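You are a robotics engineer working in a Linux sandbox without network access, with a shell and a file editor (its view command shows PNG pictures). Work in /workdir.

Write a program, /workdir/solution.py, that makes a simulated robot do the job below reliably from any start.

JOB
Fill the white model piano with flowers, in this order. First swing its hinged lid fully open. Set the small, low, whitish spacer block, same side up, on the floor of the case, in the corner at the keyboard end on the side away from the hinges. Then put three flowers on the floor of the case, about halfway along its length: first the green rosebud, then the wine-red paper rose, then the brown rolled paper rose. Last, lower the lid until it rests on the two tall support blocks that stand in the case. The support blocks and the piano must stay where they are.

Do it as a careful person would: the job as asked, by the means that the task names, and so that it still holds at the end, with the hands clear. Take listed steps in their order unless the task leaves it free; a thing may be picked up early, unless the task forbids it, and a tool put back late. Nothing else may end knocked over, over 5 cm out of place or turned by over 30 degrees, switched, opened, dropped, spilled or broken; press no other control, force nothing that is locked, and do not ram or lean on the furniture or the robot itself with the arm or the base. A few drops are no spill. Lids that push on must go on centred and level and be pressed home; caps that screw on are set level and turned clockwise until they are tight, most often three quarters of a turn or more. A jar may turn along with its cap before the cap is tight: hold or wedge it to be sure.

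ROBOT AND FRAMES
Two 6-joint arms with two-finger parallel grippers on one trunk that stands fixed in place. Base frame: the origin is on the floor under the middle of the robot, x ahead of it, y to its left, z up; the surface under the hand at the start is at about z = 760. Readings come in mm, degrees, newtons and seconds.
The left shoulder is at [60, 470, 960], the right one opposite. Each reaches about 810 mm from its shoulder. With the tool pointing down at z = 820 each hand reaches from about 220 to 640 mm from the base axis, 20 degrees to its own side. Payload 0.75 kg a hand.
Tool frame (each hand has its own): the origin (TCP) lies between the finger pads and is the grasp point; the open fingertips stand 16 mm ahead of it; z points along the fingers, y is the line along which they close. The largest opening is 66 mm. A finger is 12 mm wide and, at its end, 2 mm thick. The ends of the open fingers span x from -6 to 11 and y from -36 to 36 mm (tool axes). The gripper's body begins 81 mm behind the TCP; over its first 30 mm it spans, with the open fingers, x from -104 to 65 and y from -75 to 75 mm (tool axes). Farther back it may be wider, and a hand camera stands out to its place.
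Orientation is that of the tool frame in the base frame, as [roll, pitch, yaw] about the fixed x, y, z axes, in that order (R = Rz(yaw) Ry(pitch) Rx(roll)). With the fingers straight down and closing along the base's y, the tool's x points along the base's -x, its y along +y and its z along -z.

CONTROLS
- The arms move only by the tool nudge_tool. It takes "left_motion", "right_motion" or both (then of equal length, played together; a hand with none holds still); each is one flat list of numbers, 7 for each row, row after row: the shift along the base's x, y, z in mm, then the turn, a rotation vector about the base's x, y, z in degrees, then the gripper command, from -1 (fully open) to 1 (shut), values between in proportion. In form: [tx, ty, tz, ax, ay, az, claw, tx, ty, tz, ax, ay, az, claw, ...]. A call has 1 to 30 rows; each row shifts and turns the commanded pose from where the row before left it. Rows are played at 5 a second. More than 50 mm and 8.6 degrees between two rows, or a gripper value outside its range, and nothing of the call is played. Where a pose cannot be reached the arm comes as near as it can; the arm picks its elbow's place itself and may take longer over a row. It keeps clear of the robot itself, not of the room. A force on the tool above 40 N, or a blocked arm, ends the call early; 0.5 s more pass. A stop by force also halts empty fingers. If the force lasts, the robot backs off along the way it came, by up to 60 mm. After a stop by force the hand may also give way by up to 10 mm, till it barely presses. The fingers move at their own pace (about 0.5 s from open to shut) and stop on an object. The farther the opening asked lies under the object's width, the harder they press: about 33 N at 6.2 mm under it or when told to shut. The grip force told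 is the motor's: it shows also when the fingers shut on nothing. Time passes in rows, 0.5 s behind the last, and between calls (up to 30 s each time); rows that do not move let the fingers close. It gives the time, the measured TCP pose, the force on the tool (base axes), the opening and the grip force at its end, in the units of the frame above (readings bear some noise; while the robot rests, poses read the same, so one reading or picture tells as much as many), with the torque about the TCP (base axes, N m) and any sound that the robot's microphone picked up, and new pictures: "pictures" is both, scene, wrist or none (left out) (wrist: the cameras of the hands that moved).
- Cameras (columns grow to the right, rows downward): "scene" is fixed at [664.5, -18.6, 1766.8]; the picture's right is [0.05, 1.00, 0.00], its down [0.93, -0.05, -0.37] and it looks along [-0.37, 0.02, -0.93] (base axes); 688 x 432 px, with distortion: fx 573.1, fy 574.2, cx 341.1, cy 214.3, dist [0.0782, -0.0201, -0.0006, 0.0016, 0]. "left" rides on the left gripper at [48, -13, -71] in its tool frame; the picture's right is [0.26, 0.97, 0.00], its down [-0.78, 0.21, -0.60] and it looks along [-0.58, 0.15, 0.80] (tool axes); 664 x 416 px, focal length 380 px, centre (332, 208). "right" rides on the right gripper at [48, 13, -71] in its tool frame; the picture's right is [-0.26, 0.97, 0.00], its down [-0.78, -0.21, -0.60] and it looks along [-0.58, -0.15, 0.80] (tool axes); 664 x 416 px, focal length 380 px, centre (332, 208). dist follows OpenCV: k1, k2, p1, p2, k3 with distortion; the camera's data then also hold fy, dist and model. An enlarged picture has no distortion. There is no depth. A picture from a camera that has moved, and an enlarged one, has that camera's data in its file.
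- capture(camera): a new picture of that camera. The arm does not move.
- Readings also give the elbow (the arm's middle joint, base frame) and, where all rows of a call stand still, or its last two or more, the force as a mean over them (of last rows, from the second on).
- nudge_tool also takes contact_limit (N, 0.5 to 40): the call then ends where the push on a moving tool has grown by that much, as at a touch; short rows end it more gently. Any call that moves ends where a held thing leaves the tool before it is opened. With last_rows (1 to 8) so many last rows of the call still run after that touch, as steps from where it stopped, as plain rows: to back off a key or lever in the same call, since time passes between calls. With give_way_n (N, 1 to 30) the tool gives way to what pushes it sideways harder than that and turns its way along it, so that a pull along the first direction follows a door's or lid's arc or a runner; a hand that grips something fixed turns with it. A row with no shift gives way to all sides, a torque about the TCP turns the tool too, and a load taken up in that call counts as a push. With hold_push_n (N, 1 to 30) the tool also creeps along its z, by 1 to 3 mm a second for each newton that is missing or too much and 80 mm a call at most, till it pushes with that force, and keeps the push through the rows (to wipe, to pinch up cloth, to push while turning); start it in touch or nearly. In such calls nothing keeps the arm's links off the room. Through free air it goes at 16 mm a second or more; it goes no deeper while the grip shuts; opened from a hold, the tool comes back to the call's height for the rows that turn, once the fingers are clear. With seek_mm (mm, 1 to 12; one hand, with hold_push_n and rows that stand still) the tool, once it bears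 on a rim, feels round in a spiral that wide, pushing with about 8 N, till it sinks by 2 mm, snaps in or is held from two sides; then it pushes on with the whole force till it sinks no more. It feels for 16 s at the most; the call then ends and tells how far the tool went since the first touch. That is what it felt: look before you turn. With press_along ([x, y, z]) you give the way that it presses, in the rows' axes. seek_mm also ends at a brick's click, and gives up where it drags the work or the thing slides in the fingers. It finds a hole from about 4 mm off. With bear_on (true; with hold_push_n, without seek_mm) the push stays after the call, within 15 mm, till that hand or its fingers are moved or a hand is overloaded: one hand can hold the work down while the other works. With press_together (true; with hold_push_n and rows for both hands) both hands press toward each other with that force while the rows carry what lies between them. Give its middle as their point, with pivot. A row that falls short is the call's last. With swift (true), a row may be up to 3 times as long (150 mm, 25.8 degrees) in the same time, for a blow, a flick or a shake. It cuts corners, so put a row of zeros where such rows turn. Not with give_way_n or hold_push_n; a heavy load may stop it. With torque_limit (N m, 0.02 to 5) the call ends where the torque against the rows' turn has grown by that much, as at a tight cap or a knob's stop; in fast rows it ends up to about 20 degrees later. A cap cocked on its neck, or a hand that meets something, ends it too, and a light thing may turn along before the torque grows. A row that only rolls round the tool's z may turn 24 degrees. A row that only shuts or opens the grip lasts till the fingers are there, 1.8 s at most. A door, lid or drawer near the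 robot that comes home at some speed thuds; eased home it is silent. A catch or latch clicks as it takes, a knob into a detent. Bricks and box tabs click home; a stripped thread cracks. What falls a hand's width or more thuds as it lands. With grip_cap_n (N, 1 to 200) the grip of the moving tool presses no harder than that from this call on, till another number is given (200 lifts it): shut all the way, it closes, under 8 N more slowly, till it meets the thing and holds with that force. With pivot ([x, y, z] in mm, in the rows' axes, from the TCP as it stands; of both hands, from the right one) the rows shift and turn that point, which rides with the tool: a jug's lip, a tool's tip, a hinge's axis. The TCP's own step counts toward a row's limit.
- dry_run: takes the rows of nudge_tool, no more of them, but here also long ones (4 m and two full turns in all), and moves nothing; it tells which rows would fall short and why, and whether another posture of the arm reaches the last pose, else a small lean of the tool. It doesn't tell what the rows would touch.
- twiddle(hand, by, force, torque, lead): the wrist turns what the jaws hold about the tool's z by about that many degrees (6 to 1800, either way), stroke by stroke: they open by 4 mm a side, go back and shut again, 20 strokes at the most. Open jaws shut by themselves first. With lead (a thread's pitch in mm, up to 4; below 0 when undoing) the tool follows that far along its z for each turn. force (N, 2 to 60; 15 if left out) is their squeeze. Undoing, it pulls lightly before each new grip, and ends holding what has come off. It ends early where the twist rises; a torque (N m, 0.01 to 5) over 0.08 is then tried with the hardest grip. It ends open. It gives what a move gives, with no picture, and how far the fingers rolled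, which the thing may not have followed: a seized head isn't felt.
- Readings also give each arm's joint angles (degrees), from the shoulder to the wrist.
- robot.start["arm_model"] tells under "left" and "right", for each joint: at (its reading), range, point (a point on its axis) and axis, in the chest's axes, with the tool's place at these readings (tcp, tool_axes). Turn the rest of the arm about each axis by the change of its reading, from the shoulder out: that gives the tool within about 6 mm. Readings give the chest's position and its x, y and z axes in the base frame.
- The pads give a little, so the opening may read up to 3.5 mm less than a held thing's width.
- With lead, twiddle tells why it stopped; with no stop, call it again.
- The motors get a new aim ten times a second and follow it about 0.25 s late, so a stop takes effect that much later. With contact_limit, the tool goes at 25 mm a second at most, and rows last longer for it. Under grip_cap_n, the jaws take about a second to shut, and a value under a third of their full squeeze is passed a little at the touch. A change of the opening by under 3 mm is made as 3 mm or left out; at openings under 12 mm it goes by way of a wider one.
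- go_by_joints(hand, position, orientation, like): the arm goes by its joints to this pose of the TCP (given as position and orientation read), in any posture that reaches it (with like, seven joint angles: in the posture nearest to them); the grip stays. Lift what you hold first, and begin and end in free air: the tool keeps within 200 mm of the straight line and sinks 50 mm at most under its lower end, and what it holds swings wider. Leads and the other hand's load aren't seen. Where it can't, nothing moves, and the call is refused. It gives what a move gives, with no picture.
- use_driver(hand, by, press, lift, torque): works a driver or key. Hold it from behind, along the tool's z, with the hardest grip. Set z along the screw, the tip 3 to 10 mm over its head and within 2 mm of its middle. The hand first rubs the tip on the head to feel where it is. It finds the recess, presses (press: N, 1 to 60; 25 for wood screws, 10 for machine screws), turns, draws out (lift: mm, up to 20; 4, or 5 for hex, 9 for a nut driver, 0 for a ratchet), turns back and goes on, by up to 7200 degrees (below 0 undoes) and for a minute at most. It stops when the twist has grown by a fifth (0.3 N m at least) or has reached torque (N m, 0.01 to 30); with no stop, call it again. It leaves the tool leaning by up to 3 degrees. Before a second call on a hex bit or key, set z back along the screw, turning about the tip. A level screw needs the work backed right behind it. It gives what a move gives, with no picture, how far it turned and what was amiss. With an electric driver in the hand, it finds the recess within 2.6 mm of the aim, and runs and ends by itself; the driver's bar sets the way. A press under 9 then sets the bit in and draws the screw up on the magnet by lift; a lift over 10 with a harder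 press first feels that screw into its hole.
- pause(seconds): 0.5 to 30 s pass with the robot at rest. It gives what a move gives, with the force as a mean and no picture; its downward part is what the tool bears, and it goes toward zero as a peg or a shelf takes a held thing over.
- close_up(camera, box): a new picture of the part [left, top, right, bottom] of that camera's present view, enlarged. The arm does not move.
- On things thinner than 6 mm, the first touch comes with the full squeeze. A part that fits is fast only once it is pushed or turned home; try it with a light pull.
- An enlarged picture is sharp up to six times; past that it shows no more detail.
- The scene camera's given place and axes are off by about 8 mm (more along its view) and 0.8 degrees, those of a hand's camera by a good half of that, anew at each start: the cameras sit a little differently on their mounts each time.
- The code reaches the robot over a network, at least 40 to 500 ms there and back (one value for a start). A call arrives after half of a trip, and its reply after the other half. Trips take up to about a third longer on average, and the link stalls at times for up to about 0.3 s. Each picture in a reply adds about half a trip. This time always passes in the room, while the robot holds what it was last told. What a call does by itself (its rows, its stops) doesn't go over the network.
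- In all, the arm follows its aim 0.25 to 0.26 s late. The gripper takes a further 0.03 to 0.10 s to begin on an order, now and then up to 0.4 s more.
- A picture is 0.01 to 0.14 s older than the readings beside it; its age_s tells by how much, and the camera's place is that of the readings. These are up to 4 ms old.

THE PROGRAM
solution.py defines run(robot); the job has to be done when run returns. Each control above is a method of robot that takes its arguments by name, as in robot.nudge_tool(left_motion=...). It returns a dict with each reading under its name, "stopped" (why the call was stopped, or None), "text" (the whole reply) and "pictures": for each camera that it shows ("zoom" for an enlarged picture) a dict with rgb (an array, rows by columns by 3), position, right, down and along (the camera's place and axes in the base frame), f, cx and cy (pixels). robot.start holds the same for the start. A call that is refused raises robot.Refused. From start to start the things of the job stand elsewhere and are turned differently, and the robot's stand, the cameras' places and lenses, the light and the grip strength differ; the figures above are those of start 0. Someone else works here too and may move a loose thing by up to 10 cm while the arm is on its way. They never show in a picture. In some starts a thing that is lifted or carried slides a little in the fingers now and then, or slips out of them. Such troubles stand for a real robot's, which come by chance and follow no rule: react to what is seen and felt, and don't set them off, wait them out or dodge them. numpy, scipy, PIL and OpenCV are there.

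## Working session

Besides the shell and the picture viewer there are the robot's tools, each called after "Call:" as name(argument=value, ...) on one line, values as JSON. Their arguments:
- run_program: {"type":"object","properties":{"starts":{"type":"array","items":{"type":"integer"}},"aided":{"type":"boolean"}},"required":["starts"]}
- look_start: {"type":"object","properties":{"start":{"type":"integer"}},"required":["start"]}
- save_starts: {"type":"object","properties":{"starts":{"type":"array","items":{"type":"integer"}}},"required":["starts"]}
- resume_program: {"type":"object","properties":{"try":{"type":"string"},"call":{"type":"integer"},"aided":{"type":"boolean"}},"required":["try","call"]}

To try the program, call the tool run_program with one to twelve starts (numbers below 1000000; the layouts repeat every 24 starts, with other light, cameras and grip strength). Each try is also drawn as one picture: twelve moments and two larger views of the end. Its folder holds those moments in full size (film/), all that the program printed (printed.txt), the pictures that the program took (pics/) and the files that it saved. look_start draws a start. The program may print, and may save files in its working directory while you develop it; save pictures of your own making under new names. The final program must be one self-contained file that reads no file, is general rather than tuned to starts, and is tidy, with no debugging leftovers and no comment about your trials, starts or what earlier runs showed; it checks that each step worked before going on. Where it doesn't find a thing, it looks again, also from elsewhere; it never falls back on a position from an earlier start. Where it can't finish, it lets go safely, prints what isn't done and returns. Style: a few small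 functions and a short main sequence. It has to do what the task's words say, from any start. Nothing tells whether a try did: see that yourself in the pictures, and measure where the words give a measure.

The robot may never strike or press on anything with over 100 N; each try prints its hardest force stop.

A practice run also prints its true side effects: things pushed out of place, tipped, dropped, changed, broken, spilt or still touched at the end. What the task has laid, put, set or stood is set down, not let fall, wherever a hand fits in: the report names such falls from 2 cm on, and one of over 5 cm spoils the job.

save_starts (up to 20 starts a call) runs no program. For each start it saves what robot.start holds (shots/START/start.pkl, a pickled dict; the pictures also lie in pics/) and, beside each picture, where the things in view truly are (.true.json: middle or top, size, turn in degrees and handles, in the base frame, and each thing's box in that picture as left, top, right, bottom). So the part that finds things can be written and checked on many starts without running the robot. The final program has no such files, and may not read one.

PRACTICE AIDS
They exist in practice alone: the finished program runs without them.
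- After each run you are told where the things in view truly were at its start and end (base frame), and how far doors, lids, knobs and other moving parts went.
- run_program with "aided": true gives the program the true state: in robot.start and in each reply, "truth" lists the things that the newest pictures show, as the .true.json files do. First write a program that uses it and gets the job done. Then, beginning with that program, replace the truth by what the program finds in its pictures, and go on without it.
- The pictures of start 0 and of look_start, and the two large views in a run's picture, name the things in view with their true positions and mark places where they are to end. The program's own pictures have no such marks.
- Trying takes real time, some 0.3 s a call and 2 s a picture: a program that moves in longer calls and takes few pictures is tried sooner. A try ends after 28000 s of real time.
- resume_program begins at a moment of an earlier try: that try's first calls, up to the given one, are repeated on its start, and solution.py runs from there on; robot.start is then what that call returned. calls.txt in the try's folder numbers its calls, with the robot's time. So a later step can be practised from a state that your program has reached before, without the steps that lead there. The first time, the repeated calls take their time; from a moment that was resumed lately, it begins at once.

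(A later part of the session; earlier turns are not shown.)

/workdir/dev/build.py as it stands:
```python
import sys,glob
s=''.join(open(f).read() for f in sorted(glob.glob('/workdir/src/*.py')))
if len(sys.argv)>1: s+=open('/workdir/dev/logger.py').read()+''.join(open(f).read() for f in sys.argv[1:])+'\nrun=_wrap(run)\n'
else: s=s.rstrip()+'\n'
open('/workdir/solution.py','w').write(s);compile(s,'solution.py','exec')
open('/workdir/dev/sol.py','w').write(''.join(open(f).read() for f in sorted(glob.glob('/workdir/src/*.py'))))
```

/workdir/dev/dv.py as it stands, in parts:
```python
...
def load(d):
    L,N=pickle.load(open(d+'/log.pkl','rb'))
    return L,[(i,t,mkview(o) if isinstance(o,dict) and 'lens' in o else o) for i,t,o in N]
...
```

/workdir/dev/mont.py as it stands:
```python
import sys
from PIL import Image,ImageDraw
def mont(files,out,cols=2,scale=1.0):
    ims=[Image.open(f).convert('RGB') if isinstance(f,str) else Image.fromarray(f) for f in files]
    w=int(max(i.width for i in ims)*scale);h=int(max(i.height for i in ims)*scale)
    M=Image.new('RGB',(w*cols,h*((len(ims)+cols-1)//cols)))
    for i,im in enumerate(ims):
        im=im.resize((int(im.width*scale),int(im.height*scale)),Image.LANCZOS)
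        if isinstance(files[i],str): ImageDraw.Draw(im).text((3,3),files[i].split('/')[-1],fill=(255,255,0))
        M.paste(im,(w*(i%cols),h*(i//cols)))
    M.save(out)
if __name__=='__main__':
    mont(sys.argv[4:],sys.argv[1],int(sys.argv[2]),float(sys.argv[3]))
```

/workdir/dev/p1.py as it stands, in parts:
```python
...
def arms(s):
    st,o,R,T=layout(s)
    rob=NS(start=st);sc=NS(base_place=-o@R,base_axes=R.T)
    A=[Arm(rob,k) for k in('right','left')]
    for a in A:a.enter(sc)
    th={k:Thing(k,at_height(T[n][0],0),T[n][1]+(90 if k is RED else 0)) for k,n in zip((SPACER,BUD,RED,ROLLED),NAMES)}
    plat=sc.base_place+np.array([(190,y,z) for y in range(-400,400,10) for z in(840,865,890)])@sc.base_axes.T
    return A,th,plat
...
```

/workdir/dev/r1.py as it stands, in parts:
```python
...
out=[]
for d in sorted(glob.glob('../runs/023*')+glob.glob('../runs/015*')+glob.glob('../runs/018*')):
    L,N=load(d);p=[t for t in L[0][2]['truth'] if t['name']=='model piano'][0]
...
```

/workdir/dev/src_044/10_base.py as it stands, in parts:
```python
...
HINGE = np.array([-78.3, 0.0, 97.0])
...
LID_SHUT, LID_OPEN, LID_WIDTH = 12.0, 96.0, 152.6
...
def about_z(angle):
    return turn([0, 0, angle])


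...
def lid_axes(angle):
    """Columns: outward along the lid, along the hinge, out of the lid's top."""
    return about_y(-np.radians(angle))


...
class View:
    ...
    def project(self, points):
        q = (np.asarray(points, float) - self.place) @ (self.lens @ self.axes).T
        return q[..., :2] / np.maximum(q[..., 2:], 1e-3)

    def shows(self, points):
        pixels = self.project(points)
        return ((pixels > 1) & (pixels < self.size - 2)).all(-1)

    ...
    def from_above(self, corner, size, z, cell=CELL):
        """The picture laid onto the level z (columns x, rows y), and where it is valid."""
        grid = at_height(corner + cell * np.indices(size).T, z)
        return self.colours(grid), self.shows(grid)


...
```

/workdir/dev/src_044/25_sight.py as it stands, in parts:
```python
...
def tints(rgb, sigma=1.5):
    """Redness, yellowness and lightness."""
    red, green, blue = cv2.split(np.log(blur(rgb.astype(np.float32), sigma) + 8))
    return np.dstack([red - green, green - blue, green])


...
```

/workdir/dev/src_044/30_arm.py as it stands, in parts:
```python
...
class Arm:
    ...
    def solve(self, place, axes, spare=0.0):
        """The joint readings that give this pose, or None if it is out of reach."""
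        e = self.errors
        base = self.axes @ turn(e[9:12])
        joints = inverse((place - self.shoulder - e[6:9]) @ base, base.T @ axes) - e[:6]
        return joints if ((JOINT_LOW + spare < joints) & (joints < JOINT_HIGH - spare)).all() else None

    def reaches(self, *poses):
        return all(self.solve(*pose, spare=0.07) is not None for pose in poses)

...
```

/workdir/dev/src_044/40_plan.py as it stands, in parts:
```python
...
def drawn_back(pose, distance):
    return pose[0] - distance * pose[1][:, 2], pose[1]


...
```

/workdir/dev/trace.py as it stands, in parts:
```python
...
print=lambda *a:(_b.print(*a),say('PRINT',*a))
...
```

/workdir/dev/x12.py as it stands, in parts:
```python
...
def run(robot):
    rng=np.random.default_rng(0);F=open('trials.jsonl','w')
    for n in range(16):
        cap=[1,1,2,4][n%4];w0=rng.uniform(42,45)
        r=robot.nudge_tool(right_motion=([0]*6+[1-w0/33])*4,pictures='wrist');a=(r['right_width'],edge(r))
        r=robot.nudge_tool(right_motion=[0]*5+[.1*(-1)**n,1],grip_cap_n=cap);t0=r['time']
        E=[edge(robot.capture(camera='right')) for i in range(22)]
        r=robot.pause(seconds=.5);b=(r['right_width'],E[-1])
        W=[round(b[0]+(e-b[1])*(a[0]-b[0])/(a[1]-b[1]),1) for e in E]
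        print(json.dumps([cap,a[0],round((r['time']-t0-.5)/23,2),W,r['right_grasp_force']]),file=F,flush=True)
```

```bash
cd /workdir; cat dev/dv.py dev/v1.py
```

```text
import sys,pickle,json,time,glob
from sol import *
from mont import mont
np.set_printoptions(suppress=True,linewidth=200,precision=1)
def mkview(d):
    v=View.__new__(View);v.__dict__.update(d);return v
def load(d):
    L,N=pickle.load(open(d+'/log.pkl','rb'))
    return L,[(i,t,mkview(o) if isinstance(o,dict) and 'lens' in o else o) for i,t,o in N]
def grid(im,x0,y0,px,step=20):
    im=im.copy()
    for x in range(int(np.ceil(x0/step))*step,int(x0+im.shape[1]*px),step):
        k=int((x-x0)/px);im[::5,k]=(0,255,255);cv2.putText(im,str(x),(k+1,10),0,.35,(255,255,0))
    for y in range(int(np.ceil(y0/step))*step,int(y0+im.shape[0]*px),step):
        k=int((y-y0)/px);im[k,::5]=(0,255,255);cv2.putText(im,str(y),(1,k-1),0,.35,(255,255,0))
    return im
from dv import *
L,N=load(glob.glob('../runs/'+sys.argv[1]+'*')[0])
V={i:v for i,t,v in N if t in('wrist','zoom')}
ims=[]
for i in map(int,sys.argv[4:]):
    im=V[i].rgb.copy();cv2.putText(im,str(i),(5,25),0,.9,(255,255,0),2);ims.append(im)
mont(ims,'../view/a.png',int(sys.argv[2]),float(sys.argv[3]))
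```

View /workdir/start0/pics/000_scene.png

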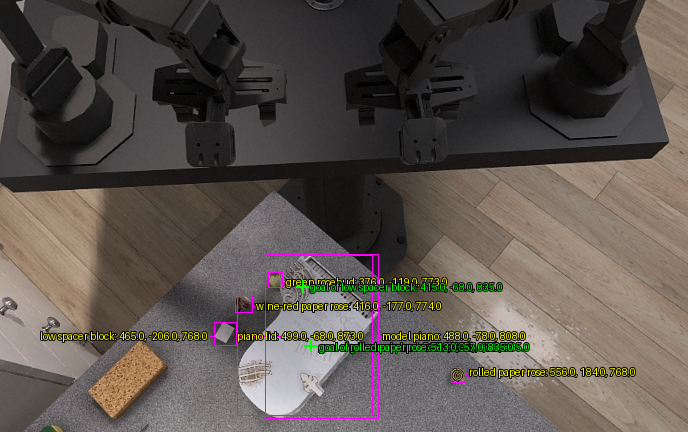

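```bash
cd /workdir && diff -rq src dev/src_044; ls runs/037* -d; ls runs/037_start66 runs/037_start66/film | head -40; cat dev/lay.py dev/p1.py | cut -c1-220 | head -50
```

```text
runs/037_start28
runs/037_start37
runs/037_start41
runs/037_start42
runs/037_start53
runs/037_start56
runs/037_start59
runs/037_start61
runs/037_start62
runs/037_start66
runs/037_start67
runs/037_start71
runs/037_start66:
calls.txt
film
film.png
log.pkl
out.txt
pics
printed.txt
solution.py

runs/037_start66/film:
00_0s.png
01_20s.png
02_38s.png
03_63s.png
04_90s.png
05_108s.png
06_141s.png
07_168s.png
08_215s.png
09_274s.png
10_323s.png
11_389s.png
import json,pickle,numpy as np
def rz(a): a=np.radians(a);return np.array([[np.cos(a),-np.sin(a),0],[np.sin(a),np.cos(a),0],[0,0,1]])
NAMES=['low spacer block','green rosebud','wine-red paper rose','rolled paper rose']
def frame(things):
    p=[t for t in things if t['name']=='model piano'][0]
    return np.array(p['centre'][:2]+[760.]),rz(p['yaw']),p['yaw']
def layout(s):
    T={}
    for c in('left','right','scene'):
        for t in json.load(open(f'/workdir/shots/{s}/pics/000_{c}.true.json'))['things']: T[t['name']]=t
    o,R,yaw=frame(T.values())
    st=pickle.load(open(f'/workdir/shots/{s}/start.pkl','rb'))
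    return st,o,R,{n:((np.array(T[n]['centre'])-o)@R,(T[n]['yaw']-yaw+180)%360-180) for n in NAMES if n in T}
if __name__=='__main__':
  for s in range(24):
    st,o,R,T=layout(s)
    sh=[(np.add(st['chest position'],st['arm_model'][k]['point'][1])-o)@R for k in('right','left')]
    print(s,'cam',((st['pictures']['scene']['position']-o)@R).round().astype(int).tolist(),*[x[:2].round().astype(int).tolist() for x in sh],'|',*[T[n][0][:2].round().astype(int).tolist()+[int(T[n][1])] if n in T else No
from dv import *
from lay import layout,NAMES
from types import SimpleNamespace as NS
def arms(s):
    st,o,R,T=layout(s)
    rob=NS(start=st);sc=NS(base_place=-o@R,base_axes=R.T)
    A=[Arm(rob,k) for k in('right','left')]
    for a in A:a.enter(sc)
    th={k:Thing(k,at_height(T[n][0],0),T[n][1]+(90 if k is RED else 0)) for k,n in zip((SPACER,BUD,RED,ROLLED),NAMES)}
    plat=sc.base_place+np.array([(190,y,z) for y in range(-400,400,10) for z in(840,865,890)])@sc.base_axes.T
    return A,th,plat
def yl(pose):
    a=pose[1]@np.diag([1.,-1,-1]);return np.round(Rotation.from_matrix(a).as_euler('ZYX',degrees=True)[:2]).astype(int).tolist()
if __name__=='__main__':
  for s in range(24):
    A,th,plat=arms(s);out=[]
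    for lid in(12,96):
        P=np.vstack([piano_points(lid),plat])
        G=[g for g in grasps(A[1],P,th[ROLLED])]
        g=max(G,key=lambda g:min(g[0],12)-.1*abs(g[1])) if G else None
        out.append(g and (round(g[0]),yl(g[3]),np.degrees(A[1].solve(*g[3])).round().astype(int).tolist()))
    print(s,th[ROLLED].foot[:2].round(),*out,len(list(grasps(A[0],P,th[ROLLED]))))
  print(len(P))
```

```bash
cd /workdir && python3 dev/build.py dev/trace.py && cd dev && cat > l1.py <<'E'
from dv import *
ims=[]
for r in ('037_start37','037_start59','037_start66','037_start71'):
    L,N=load('../runs/'+r)
    Z=[(i,v) for i,t,v in N if t=='zoom' and v.shows(np.array([[-100,-95,97],[75,-88,97],[-100,110,97],[30,110,97.]])).all()]
    print(r,[i for i,v in Z])
    for i,v in (Z[0],Z[-1]):
        ims.append(v.from_above(np.array([-125,-140.]),(380,470),97)[0])
mont(ims,'../view/a.png',4,1.0)
E
python3 l1.py; cat > l2.py <<'E'
from p1 import *
def round_lid(pitch,angle,gap=0.,sign=1):
    along=lid_axes(LID_OPEN)@about_z(np.radians(pitch))[:,1]
    across=np.cross(lid_axes(angle)[:,2],along);across/=np.linalg.norm(across)
    closing=np.cross(along,across)
    return HINGE+lid_axes(angle)@(136,-88.3,0)+closing*(21-gap)+17*along,np.c_[sign*across,sign*closing,along]
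for s in range(24):
    A,th,plat=arms(s);a=A[1];out=[]
    for p in range(30,62,2):
        P=[round_lid(p,x) for x in np.linspace(12,96,8)]+[drawn_back(round_lid(p,x,8),45) for x in(12,96)]
        if a.reaches(*P):
            out.append(p)
            if len(out)==1: Q=np.degrees([a.solve(*x) for x in P]).round().astype(int)
    print(s,a.shoulder[:2].round(),out[0],out[-1],Q[0],Q[7],Q[9])
print(round_lid(45,12)[1].round(2),round_lid(45,96)[1].round(2))
E
python3 l2.py
```

```text
037_start37 [4]
037_start59 []
0 [ -85. -690.] 46 60 [-59  36  80  16  22  52] [-40  24  80 -15  33  12] [-40  17  85 -14  35  11]
1 [ -85. -740.] 42 58 [-59  44  66  16  23  54] [-40  33  68 -14  32  11] [-40  25  76 -14  33  10]
2 [ -35. -690.] 46 60 [-54  34  83   5  19  66] [-34  26  78 -21  35  22] [-33  18  83 -21  38  21]
3 [ -85. -690.] 46 60 [-59  36  80  16  22  52] [-40  24  80 -15  33  12] [-40  17  85 -14  35  11]
4 [ -85. -690.] 44 60 [-60  35  81  20  19  48] [-40  24  82 -16  30  14] [-40  16  88 -15  31  12]
5 [ -35. -689.] 46 60 [-54  34  83   5  19  66] [-34  26  78 -21  35  22] [-33  18  83 -21  37  21]
6 [ -85. -690.] 46 60 [-59  36  79  16  22  52] [-40  24  80 -15  33  12] [-40  17  85 -14  35  11]
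7 [ -85. -690.] 46 60 [-59  36  79  16  22  52] [-40  24  80 -15  33  12] [-40  17  85 -14  35  11]
8 [ -85. -690.] 46 60 [-59  36  79  16  22  52] [-40  24  80 -15  33  12] [-40  17  85 -14  35  11]
9 [ -85. -690.] 46 60 [-59  36  79  16  22  52] [-40  24  80 -15  33  12] [-40  17  85 -14  35  11]
10 [ -85. -690.] 46 60 [-59  36  80  16  22  52] [-40  24  80 -15  33  12] [-40  17  85 -14  35  11]
11 [ -85. -690.] 46 60 [-59  36  80  16  22  52] [-40  24  80 -15  33  12] [-40  17  85 -14  35  11]
12 [ -85. -690.] 46 60 [-59  36  79  16  22  52] [-40  24  80 -15  33  12] [-40  17  85 -14  35  11]
13 [ -85. -690.] 46 60 [-59  36  80  16  22  52] [-40  24  80 -15  33  12] [-40  17  85 -14  35  11]
14 [ -85. -690.] 46 60 [-59  36  79  16  22  52] [-40  24  80 -15  33  12] [-40  17  85 -14  35  11]
15 [ -85. -690.] 46 60 [-59  36  79  16  22  52] [-40  24  80 -15  33  12] [-40  17  85 -14  35  11]
16 [ -85. -690.] 46 60 [-59  36  80  16  22  52] [-40  24  80 -15  33  12] [-40  17  85 -14  35  11]
17 [ -85. -690.] 46 60 [-59  36  79  16  22  52] [-40  24  80 -15  33  12] [-40  17  85 -14  35  11]
18 [ -85. -690.] 46 60 [-59  36  80  16  22  52] [-40  24  80 -15  33  12] [-40  17  85 -14  35  11]
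19 [ -85. -690.] 46 60 [-59  36  80  16  22  52] [-40  24  80 -15  33  12] [-40  17  85 -14  35  11]
20 [ -85. -690.] 46 60 [-59  36  80  16  22  52] [-40  24  80 -15  33  12] [-40  17  85 -14  35  11]
21 [ -85. -690.] 46 60 [-59  36  80  16  22  52] [-40  24  80 -15  33  12] [-40  17  85 -14  35  11]
22 [ -85. -740.] 42 58 [-58  44  66  16  23  54] [-40  33  68 -14  32  11] [-40  25  76 -14  33  10]
23 [ -85. -690.] 46 60 [-59  36  80  16  22  52] [-40  24  80 -15  33  12] [-40  17  85 -14  35  11]
[[-1.  -0.2  0.1]
 [-0.1  0.7  0.7]
 [-0.2  0.7 -0.7]] [[ 0.1 -1.   0.1]
 [-0.7  0.   0.7]
 [-0.7 -0.1 -0.7]]Traceback (most recent call last):
  File "/workdir/dev/l1.py", line 7, in <module>
    for i,v in (Z[0],Z[-1]):
                ~^^^
IndexError: list index out of range
```

View /workdir/view/a.png

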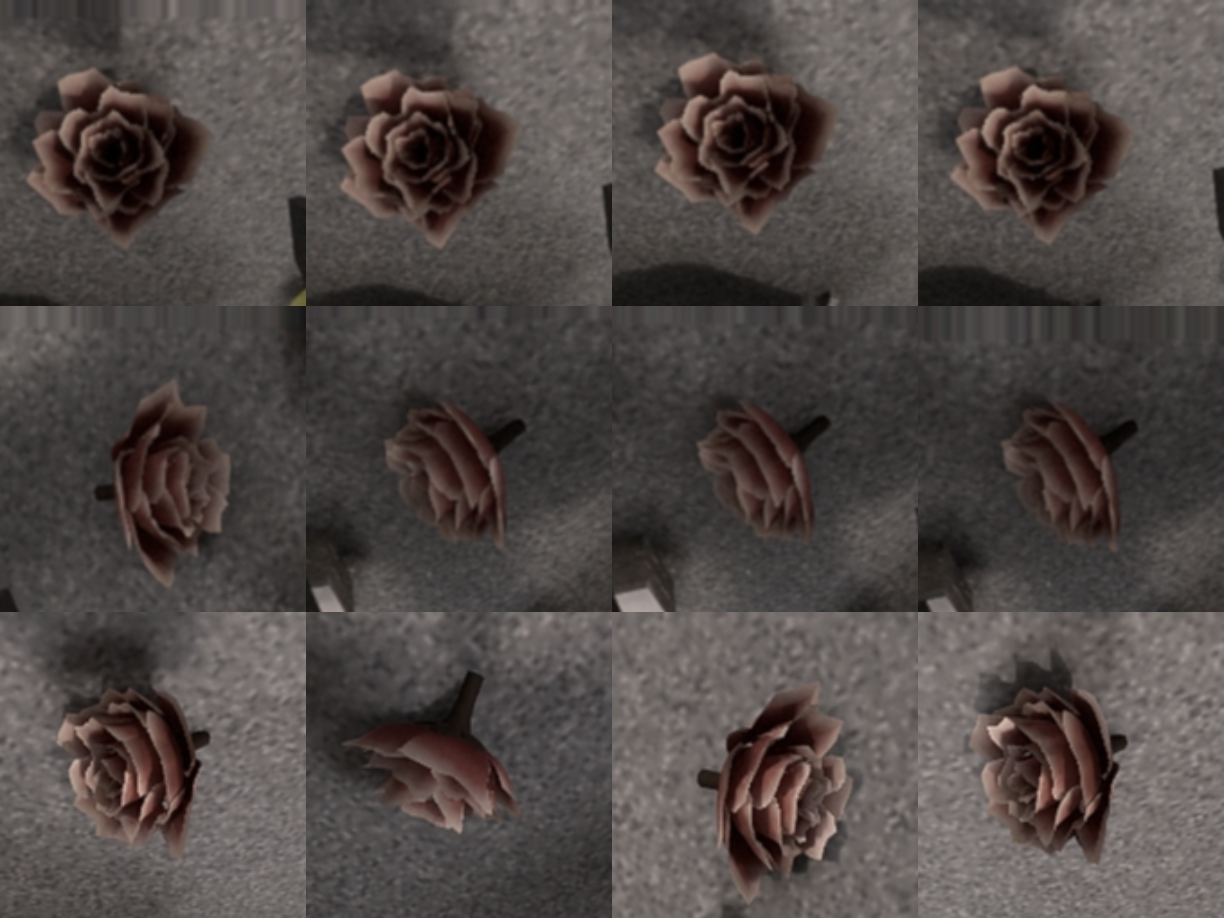

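```bash
cd /workdir/dev && python3 - <<'E' | cut -c1-210 | head -60
import json,glob
for d in sorted(glob.glob('../runs/044*')):
    T=[json.loads(l) for l in open(d+'/trials.jsonl')]
    if T[0]['m']!='S': continue
    print(d)
    for t in T:
        print(t['n'],t['s'][0]['tw'],len(t['q'][0]),' '.join(f"{'!' if a==1 else 'X' if a==2 else ''}{w}/{f}" for a,w,f in t['q'][0][-9:]),'|',[s['wf'][:2] for s in t['s'][2:]],t['res'][:20])
E
grep -h TEXT ../runs/044*/out.txt | cut -c1-330 | sed 's/^[^ ]* //' | sed 's/[0-9.]\+/N/g' | sort | uniq -c | sort -rn | head -5
```

```text
../runs/044_start28
0 49 19 30.1/0.0 30.1/0.1 30.1/0.2 30.1/0.1 29.0/0.0 29.0/0.1 28.2/1.0 28.2/0.3 28.2/0.0 | [[28.2, 0.8], [28.2, 0.2]] held
1 31 15 28.2/0.1 28.2/0.2 28.2/0.1 28.2/0.0 27.0/0.1 27.0/0.1 26.2/0.7 26.2/0.6 26.2/0.7 | [[26.2, 0.5], [26.2, 0.6]] held
2 23 11 28.2/0.0 28.2/0.0 28.2/0.1 28.2/0.1 27.2/0.1 27.2/0.1 26.4/0.9 26.2/0.4 26.2/0.1 | [[26.2, 0.5], [26.2, 0.6]] held
3 22 9 29.3/0.1 29.3/0.0 28.3/0.0 28.3/0.0 28.3/0.2 28.3/0.1 27.4/0.4 27.4/0.2 27.4/0.5 | [[27.4, 0.2], [27.4, 0.5]] held
4 25 9 29.4/0.0 29.4/0.1 28.5/0.1 28.5/0.1 28.5/0.1 28.5/0.1 27.5/0.6 27.5/0.2 27.5/0.5 | [[27.5, 0.6], [27.5, 1.0]] held
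5 24 13 27.8/0.0 27.8/0.3 25.8/1.8 28.6/0.0 28.6/0.1 X0/0 26.9/0.7 26.9/0.4 26.9/0.6 | [[26.9, 0.2], [26.9, 0.9]] held
6 24 13 27.8/0.1 27.8/0.0 27.8/0.1 27.8/0.1 26.9/0.2 26.9/0.0 25.9/1.0 25.9/0.1 25.9/1.2 | [[25.9, 0.0], [25.9, 0.9]] held
7 23 9 29.0/0.0 29.0/0.1 28.0/0.0 28.0/0.0 28.0/0.1 28.0/0.0 27.0/0.3 27.0/0.6 27.0/0.7 | [[27.0, 0.4], [27.0, 0.4]] held
8 23 13 28.2/0.0 28.2/0.2 27.0/0.1 27.0/0.0 27.0/0.2 27.0/0.1 26.2/0.6 26.2/0.0 26.2/0.1 | [[26.2, 0.1], [26.2, 0.3]] held
9 19 7 28.2/0.1 28.2/0.1 28.2/0.2 28.2/0.1 27.4/0.2 27.4/0.6 27.4/0.1 | [[27.4, 0.6], [27.4, 0.2]] held
10 24 11 28.3/0.1 28.3/0.2 28.5/0.1 28.5/0.0 27.4/0.2 27.4/0.3 26.7/0.8 26.6/0.8 26.6/0.1 | [[26.6, 0.1], [26.6, 0.4]] held
11 17 11 27.5/0.0 27.5/0.1 27.5/0.0 27.5/0.0 26.7/0.1 26.7/0.3 !25.8/0.6 25.8/0.6 25.8/0.8 | [[25.8, 0.5], [25.8, 0.9]] held
12 19 5 28.8/0.0 28.8/0.1 27.8/0.7 27.8/0.2 27.8/0.7 | [[27.8, 0.4], [27.8, 0.6]] held
13 21 11 27.8/0.1 27.8/0.1 27.8/0.1 27.8/0.0 27.0/0.1 27.0/0.3 26.2/0.7 26.1/0.1 26.1/0.4 | [[26.1, 0.1], [26.1, 0.2]] held
14 21 7 29.1/0.0 29.1/0.0 28.2/0.1 28.2/0.2 27.4/0.9 27.4/0.4 27.4/0.6 | [[27.4, 0.8], [27.4, 0.3]] held
15 23 5 29.3/0.0 29.3/0.1 28.5/0.5 28.5/0.1 28.5/0.4 | [[28.5, 0.5], [28.5, 0.6]] held
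16 19 7 28.5/0.1 28.5/0.1 28.5/0.1 28.5/0.0 27.5/0.1 27.5/0.8 27.5/0.1 | [[27.5, 0.4], [27.5, 0.2]] held
17 17 5 28.5/0.0 28.5/0.0 27.7/0.5 27.7/1.2 27.7/0.3 | [[27.7, 0.6], [27.7, 0.6]] held
18 17 7 28.6/0.0 28.6/0.1 27.7/0.0 27.7/0.0 26.9/0.6 26.9/0.7 26.9/0.2 | [[26.9, 1.2], [26.9, 0.7]] held
19 20 11 27.8/0.2 27.8/0.1 27.8/0.0 27.8/0.0 26.9/0.1 26.9/0.1 25.9/0.6 25.9/0.6 25.9/0.3 | [[25.9, 0.4], [25.9, 0.5]] held
20 22 9 29.0/0.1 29.0/0.0 28.0/0.2 28.0/0.1 28.0/0.1 28.0/0.0 27.2/0.5 27.2/0.7 27.2/0.5 | [[27.2, 0.6], [27.2, 0.3]] held
../runs/044_start53
0 2 5 28.1/0.0 28.1/0.0 27.0/0.4 27.0/0.0 27.0/0.1 | [[27.0, 0.7], [27.0, 0.6]] held
1 -3 3 27.3/0.5 27.3/0.3 27.3/0.6 | [[27.3, 1.1], [27.3, 0.2]] held
2 6 9 27.3/0.6 27.3/0.1 27.3/0.6 X0/0 27.3/0.2 27.3/0.1 26.3/0.1 26.3/0.9 26.3/0.2 | [[26.3, 0.8], [26.3, 0.2]] held
3 5 3 27.3/0.5 27.3/0.1 27.3/0.5 | [[27.3, 0.5], [27.3, 0.6]] held
4 -2 3 27.6/0.0 27.6/0.5 27.6/0.8 | [[27.6, 0.7], [27.6, 0.6]] held
5 6 42 X0/0 18.2/0.1 18.2/0.2 17.2/0.1 17.2/0.2 17.2/0.1 17.2/0.1 16.4/0.0 16.4/0.1 | [] none
6 21 17 26.3/0.0 26.3/0.1 26.3/0.0 26.3/0.1 25.2/0.0 25.2/0.2 24.4/0.4 24.4/0.9 24.4/0.1 | [[24.4, 0.4], [24.4, 0.9]] held
7 -16 13 27.6/0.3 X0/0 27.6/0.1 27.6/0.1 26.5/0.1 26.5/0.3 25.7/0.5 25.7/0.5 25.7/0.0 | [[25.7, 0.2], [25.7, 0.7]] held
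8 -10 11 27.8/0.1 27.8/0.0 26.8/0.0 26.8/0.0 26.0/0.1 26.0/0.3 25.2/0.3 25.2/0.4 25.2/0.2 | [[25.2, 0.6], [25.2, 0.1]] held
9 -24 17 27.0/0.1 27.0/0.1 24.4/2.9 27.3/0.0 27.3/0.0 X0/0 25.5/1.5 !25.5/0.7 25.2/0.1 | [[25.2, 0.1], [25.2, 0.4]] held
10 -16 5 28.3/0.0 28.3/0.1 27.3/0.8 27.3/0.5 27.3/0.0 | [[27.3, 0.6], [27.3, 0.4]] held
11 -14 7 28.3/0.1 28.3/0.0 27.3/0.0 27.3/0.0 26.5/1.3 26.5/0.9 26.8/0.4 | [[26.5, 0.5], [26.5, 0.8]] held
12 -14 7 28.6/0.0 28.6/0.0 27.6/0.1 27.6/0.1 26.5/0.7 26.5/0.8 26.5/0.9 | [[26.5, 0.4], [26.5, 0.2]] held
13 -7 7 27.6/0.0 27.6/0.0 26.8/0.1 26.8/0.3 26.8/0.3 26.8/0.5 26.8/0.1 | [[26.8, 0.3], [26.8, 0.6]] held
14 -2 5 27.8/0.0 27.8/0.0 26.8/0.5 26.8/0.1 26.8/0.2 | [[26.8, 0.1], [26.8, 0.1]] held
15 -1 5 27.8/0.0 27.8/0.0 27.0/0.0 27.0/0.4 27.0/0.1 | [[27.0, 0.3], [27.0, 0.2]] held
16 14 5 28.1/0.0 28.1/0.0 27.3/0.2 27.3/0.8 27.3/0.3 | [[27.3, 1.0], [27.3, 1.0]] held
17 24 15 27.3/0.2 27.3/0.0 27.3/0.0 27.3/0.1 26.3/0.0 26.5/0.3 !25.5/0.0 25.5/0.5 25.5/0.9 | [[25.5, 0.9], [25.5, 0.3]] held
18 -20 9 28.6/0.0 28.6/0.1 28.6/0.0 28.6/0.1 27.6/0.1 27.6/0.0 26.5/0.9 26.5/0.4 26.5/0.2 | [[26.5, 0.7], [26.5, 0.7]] held
19 17 9 28.6/0.1 28.6/0.0 27.6/0.0 27.6/0.0 27.6/0.1 27.6/0.1 26.8/0.7 26.8/0.2 26.8/0.4 | [[26.8, 0.6], [26.8, 0.9]] held
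20 19 7 28.9/0.2 28.9/0.0 27.8/0.2 27.8/0.2 27.0/0.1 26.8/0.4 26.8/0.5 | [[26.8, 0.2], [26.8, 0.6]] held
```

```bash
cd /workdir/dev && cat > h1.py <<'E'
from dv import *
out=[]
for d in sorted(glob.glob('../runs/037*')+glob.glob('../runs/023*')+glob.glob('../runs/015*')):
    try: L,N=load(d)
    except Exception as e: continue
    P=[t for t in L[0][2]['truth'] if t['name']=='model piano'][0]
    for i,t,v in N:
        if t!='wrist' or 'right' not in (L[i][2].get('pictures') or {}): continue
        for T in L[i][2].get('truth') or []:
            if T['name']=='wine-red paper rose':
                c=(np.array(T['centre'])-[*P['centre'][:2],760])@about_z(np.radians(P['yaw']))
                r=np.linalg.norm(c-v.place)
                if r<150 and (c[2]>30 or L[i][2]['right_width']>40) and np.linalg.norm(v.project(c)-(332,170))<130: out.append((d[8:],i,r,c,v))
pickle.dump([(a,b,c,d,v.__dict__) for a,b,c,d,v in out],open('/tmp/held.pkl','wb'))
ims=[]
for d,i,r,c,v in [o for o in out if o[3][2]>30][:16]+[o for o in out if o[3][2]<30][:4]:
    im=v.rgb.copy();cv2.putText(im,f'{d} {r:.0f}',(5,25),0,.9,(255,255,0),2);ims.append(im)
print(len(out),sum(o[3][2]>30 for o in out));mont(ims,'../view/a.png',4,.5)
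E
python3 h1.py
```

```text
75 30
```

View /workdir/view/a.png

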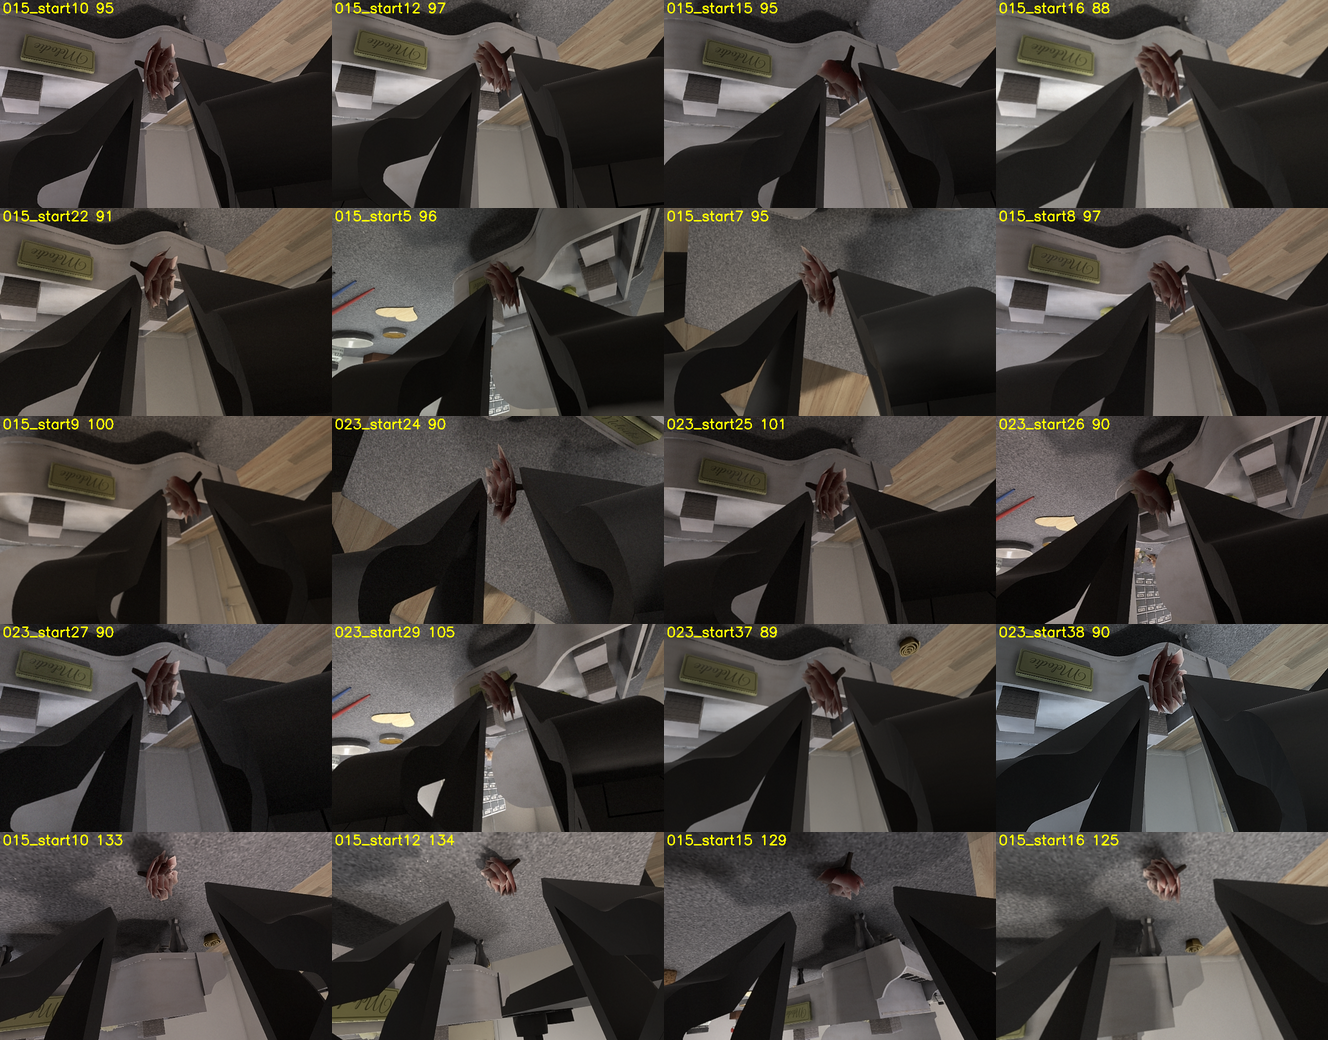

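```bash
cd /workdir/dev && cat > h2.py <<'E'
from dv import *
pos=[];neg=[]
for d in sorted(glob.glob('../runs/037*')+glob.glob('../runs/023*')+glob.glob('../runs/015*')):
    try: L,N=load(d)
    except Exception as e: continue
    P=[t for t in L[0][2]['truth'] if t['name']=='model piano'][0]
    for i,t,v in N:
        if t!='wrist' or 'right' not in (L[i][2].get('pictures') or {}): continue
        held=False
        for T in L[i][2].get('truth') or []:
            if T['name']=='wine-red paper rose':
                c=(np.array(T['centre'])-[*P['centre'][:2],760])@about_z(np.radians(P['yaw']))
                held=np.linalg.norm(c-v.place)<112 and 12<L[i][2]['right_width']<40
        w=tints(v.rgb)@(1,-.7,0)
        # in-hand spot: 10 mm behind the fingertips, nominal mount
        q=np.array([[-0.26,0.97,0],[-0.78,-0.21,-0.60],[-0.58,-0.15,0.80]])@(np.array([3.3,0,6])-(48,13,-71))
        x,y=(380*q[:2]/q[2]+(332,208)).astype(int)
        if held: x,y=(v.project(c)+(0,20)).astype(int)
        sc=np.median(w[y-25:y+25,x-15:x+15])-np.median(w[:120])
        (pos if held else neg).append((round(float(sc),2),d[8:],i,L[i][2]['right_width']))
print(len(pos),sorted(pos)[:6],np.median([p[0] for p in pos]));print(len(neg),sorted(neg)[::-1][:12])
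E
python3 h2.py
```

```text
28 [(0.01, '015_start5', 231, 15.6), (0.13, '015_start15', 113, 19.1), (0.14, '015_start9', 109, 21.3), (0.14, '023_start26', 119, 21.1), (0.14, '023_start43', 149, 20.5), (0.15, '015_start22', 114, 20.6)] 0.2
548 [(0.13, '023_start42', 132, 18.9), (0.02, '037_start71', 69, 22.8), (0.02, '037_start67', 152, 52.0), (0.02, '037_start67', 79, 23.0), (0.02, '037_start66', 77, 22.8), (0.02, '037_start59', 74, 23.0), (0.02, '037_start56', 73, 22.9), (0.02, '037_start56', 52, 52.0), (0.02, '037_start53', 83, 22.9), (0.02, '037_start42', 74, 23.0), (0.02, '037_start41', 78, 27.9), (0.02, '037_start37', 65, 27.8)]
```

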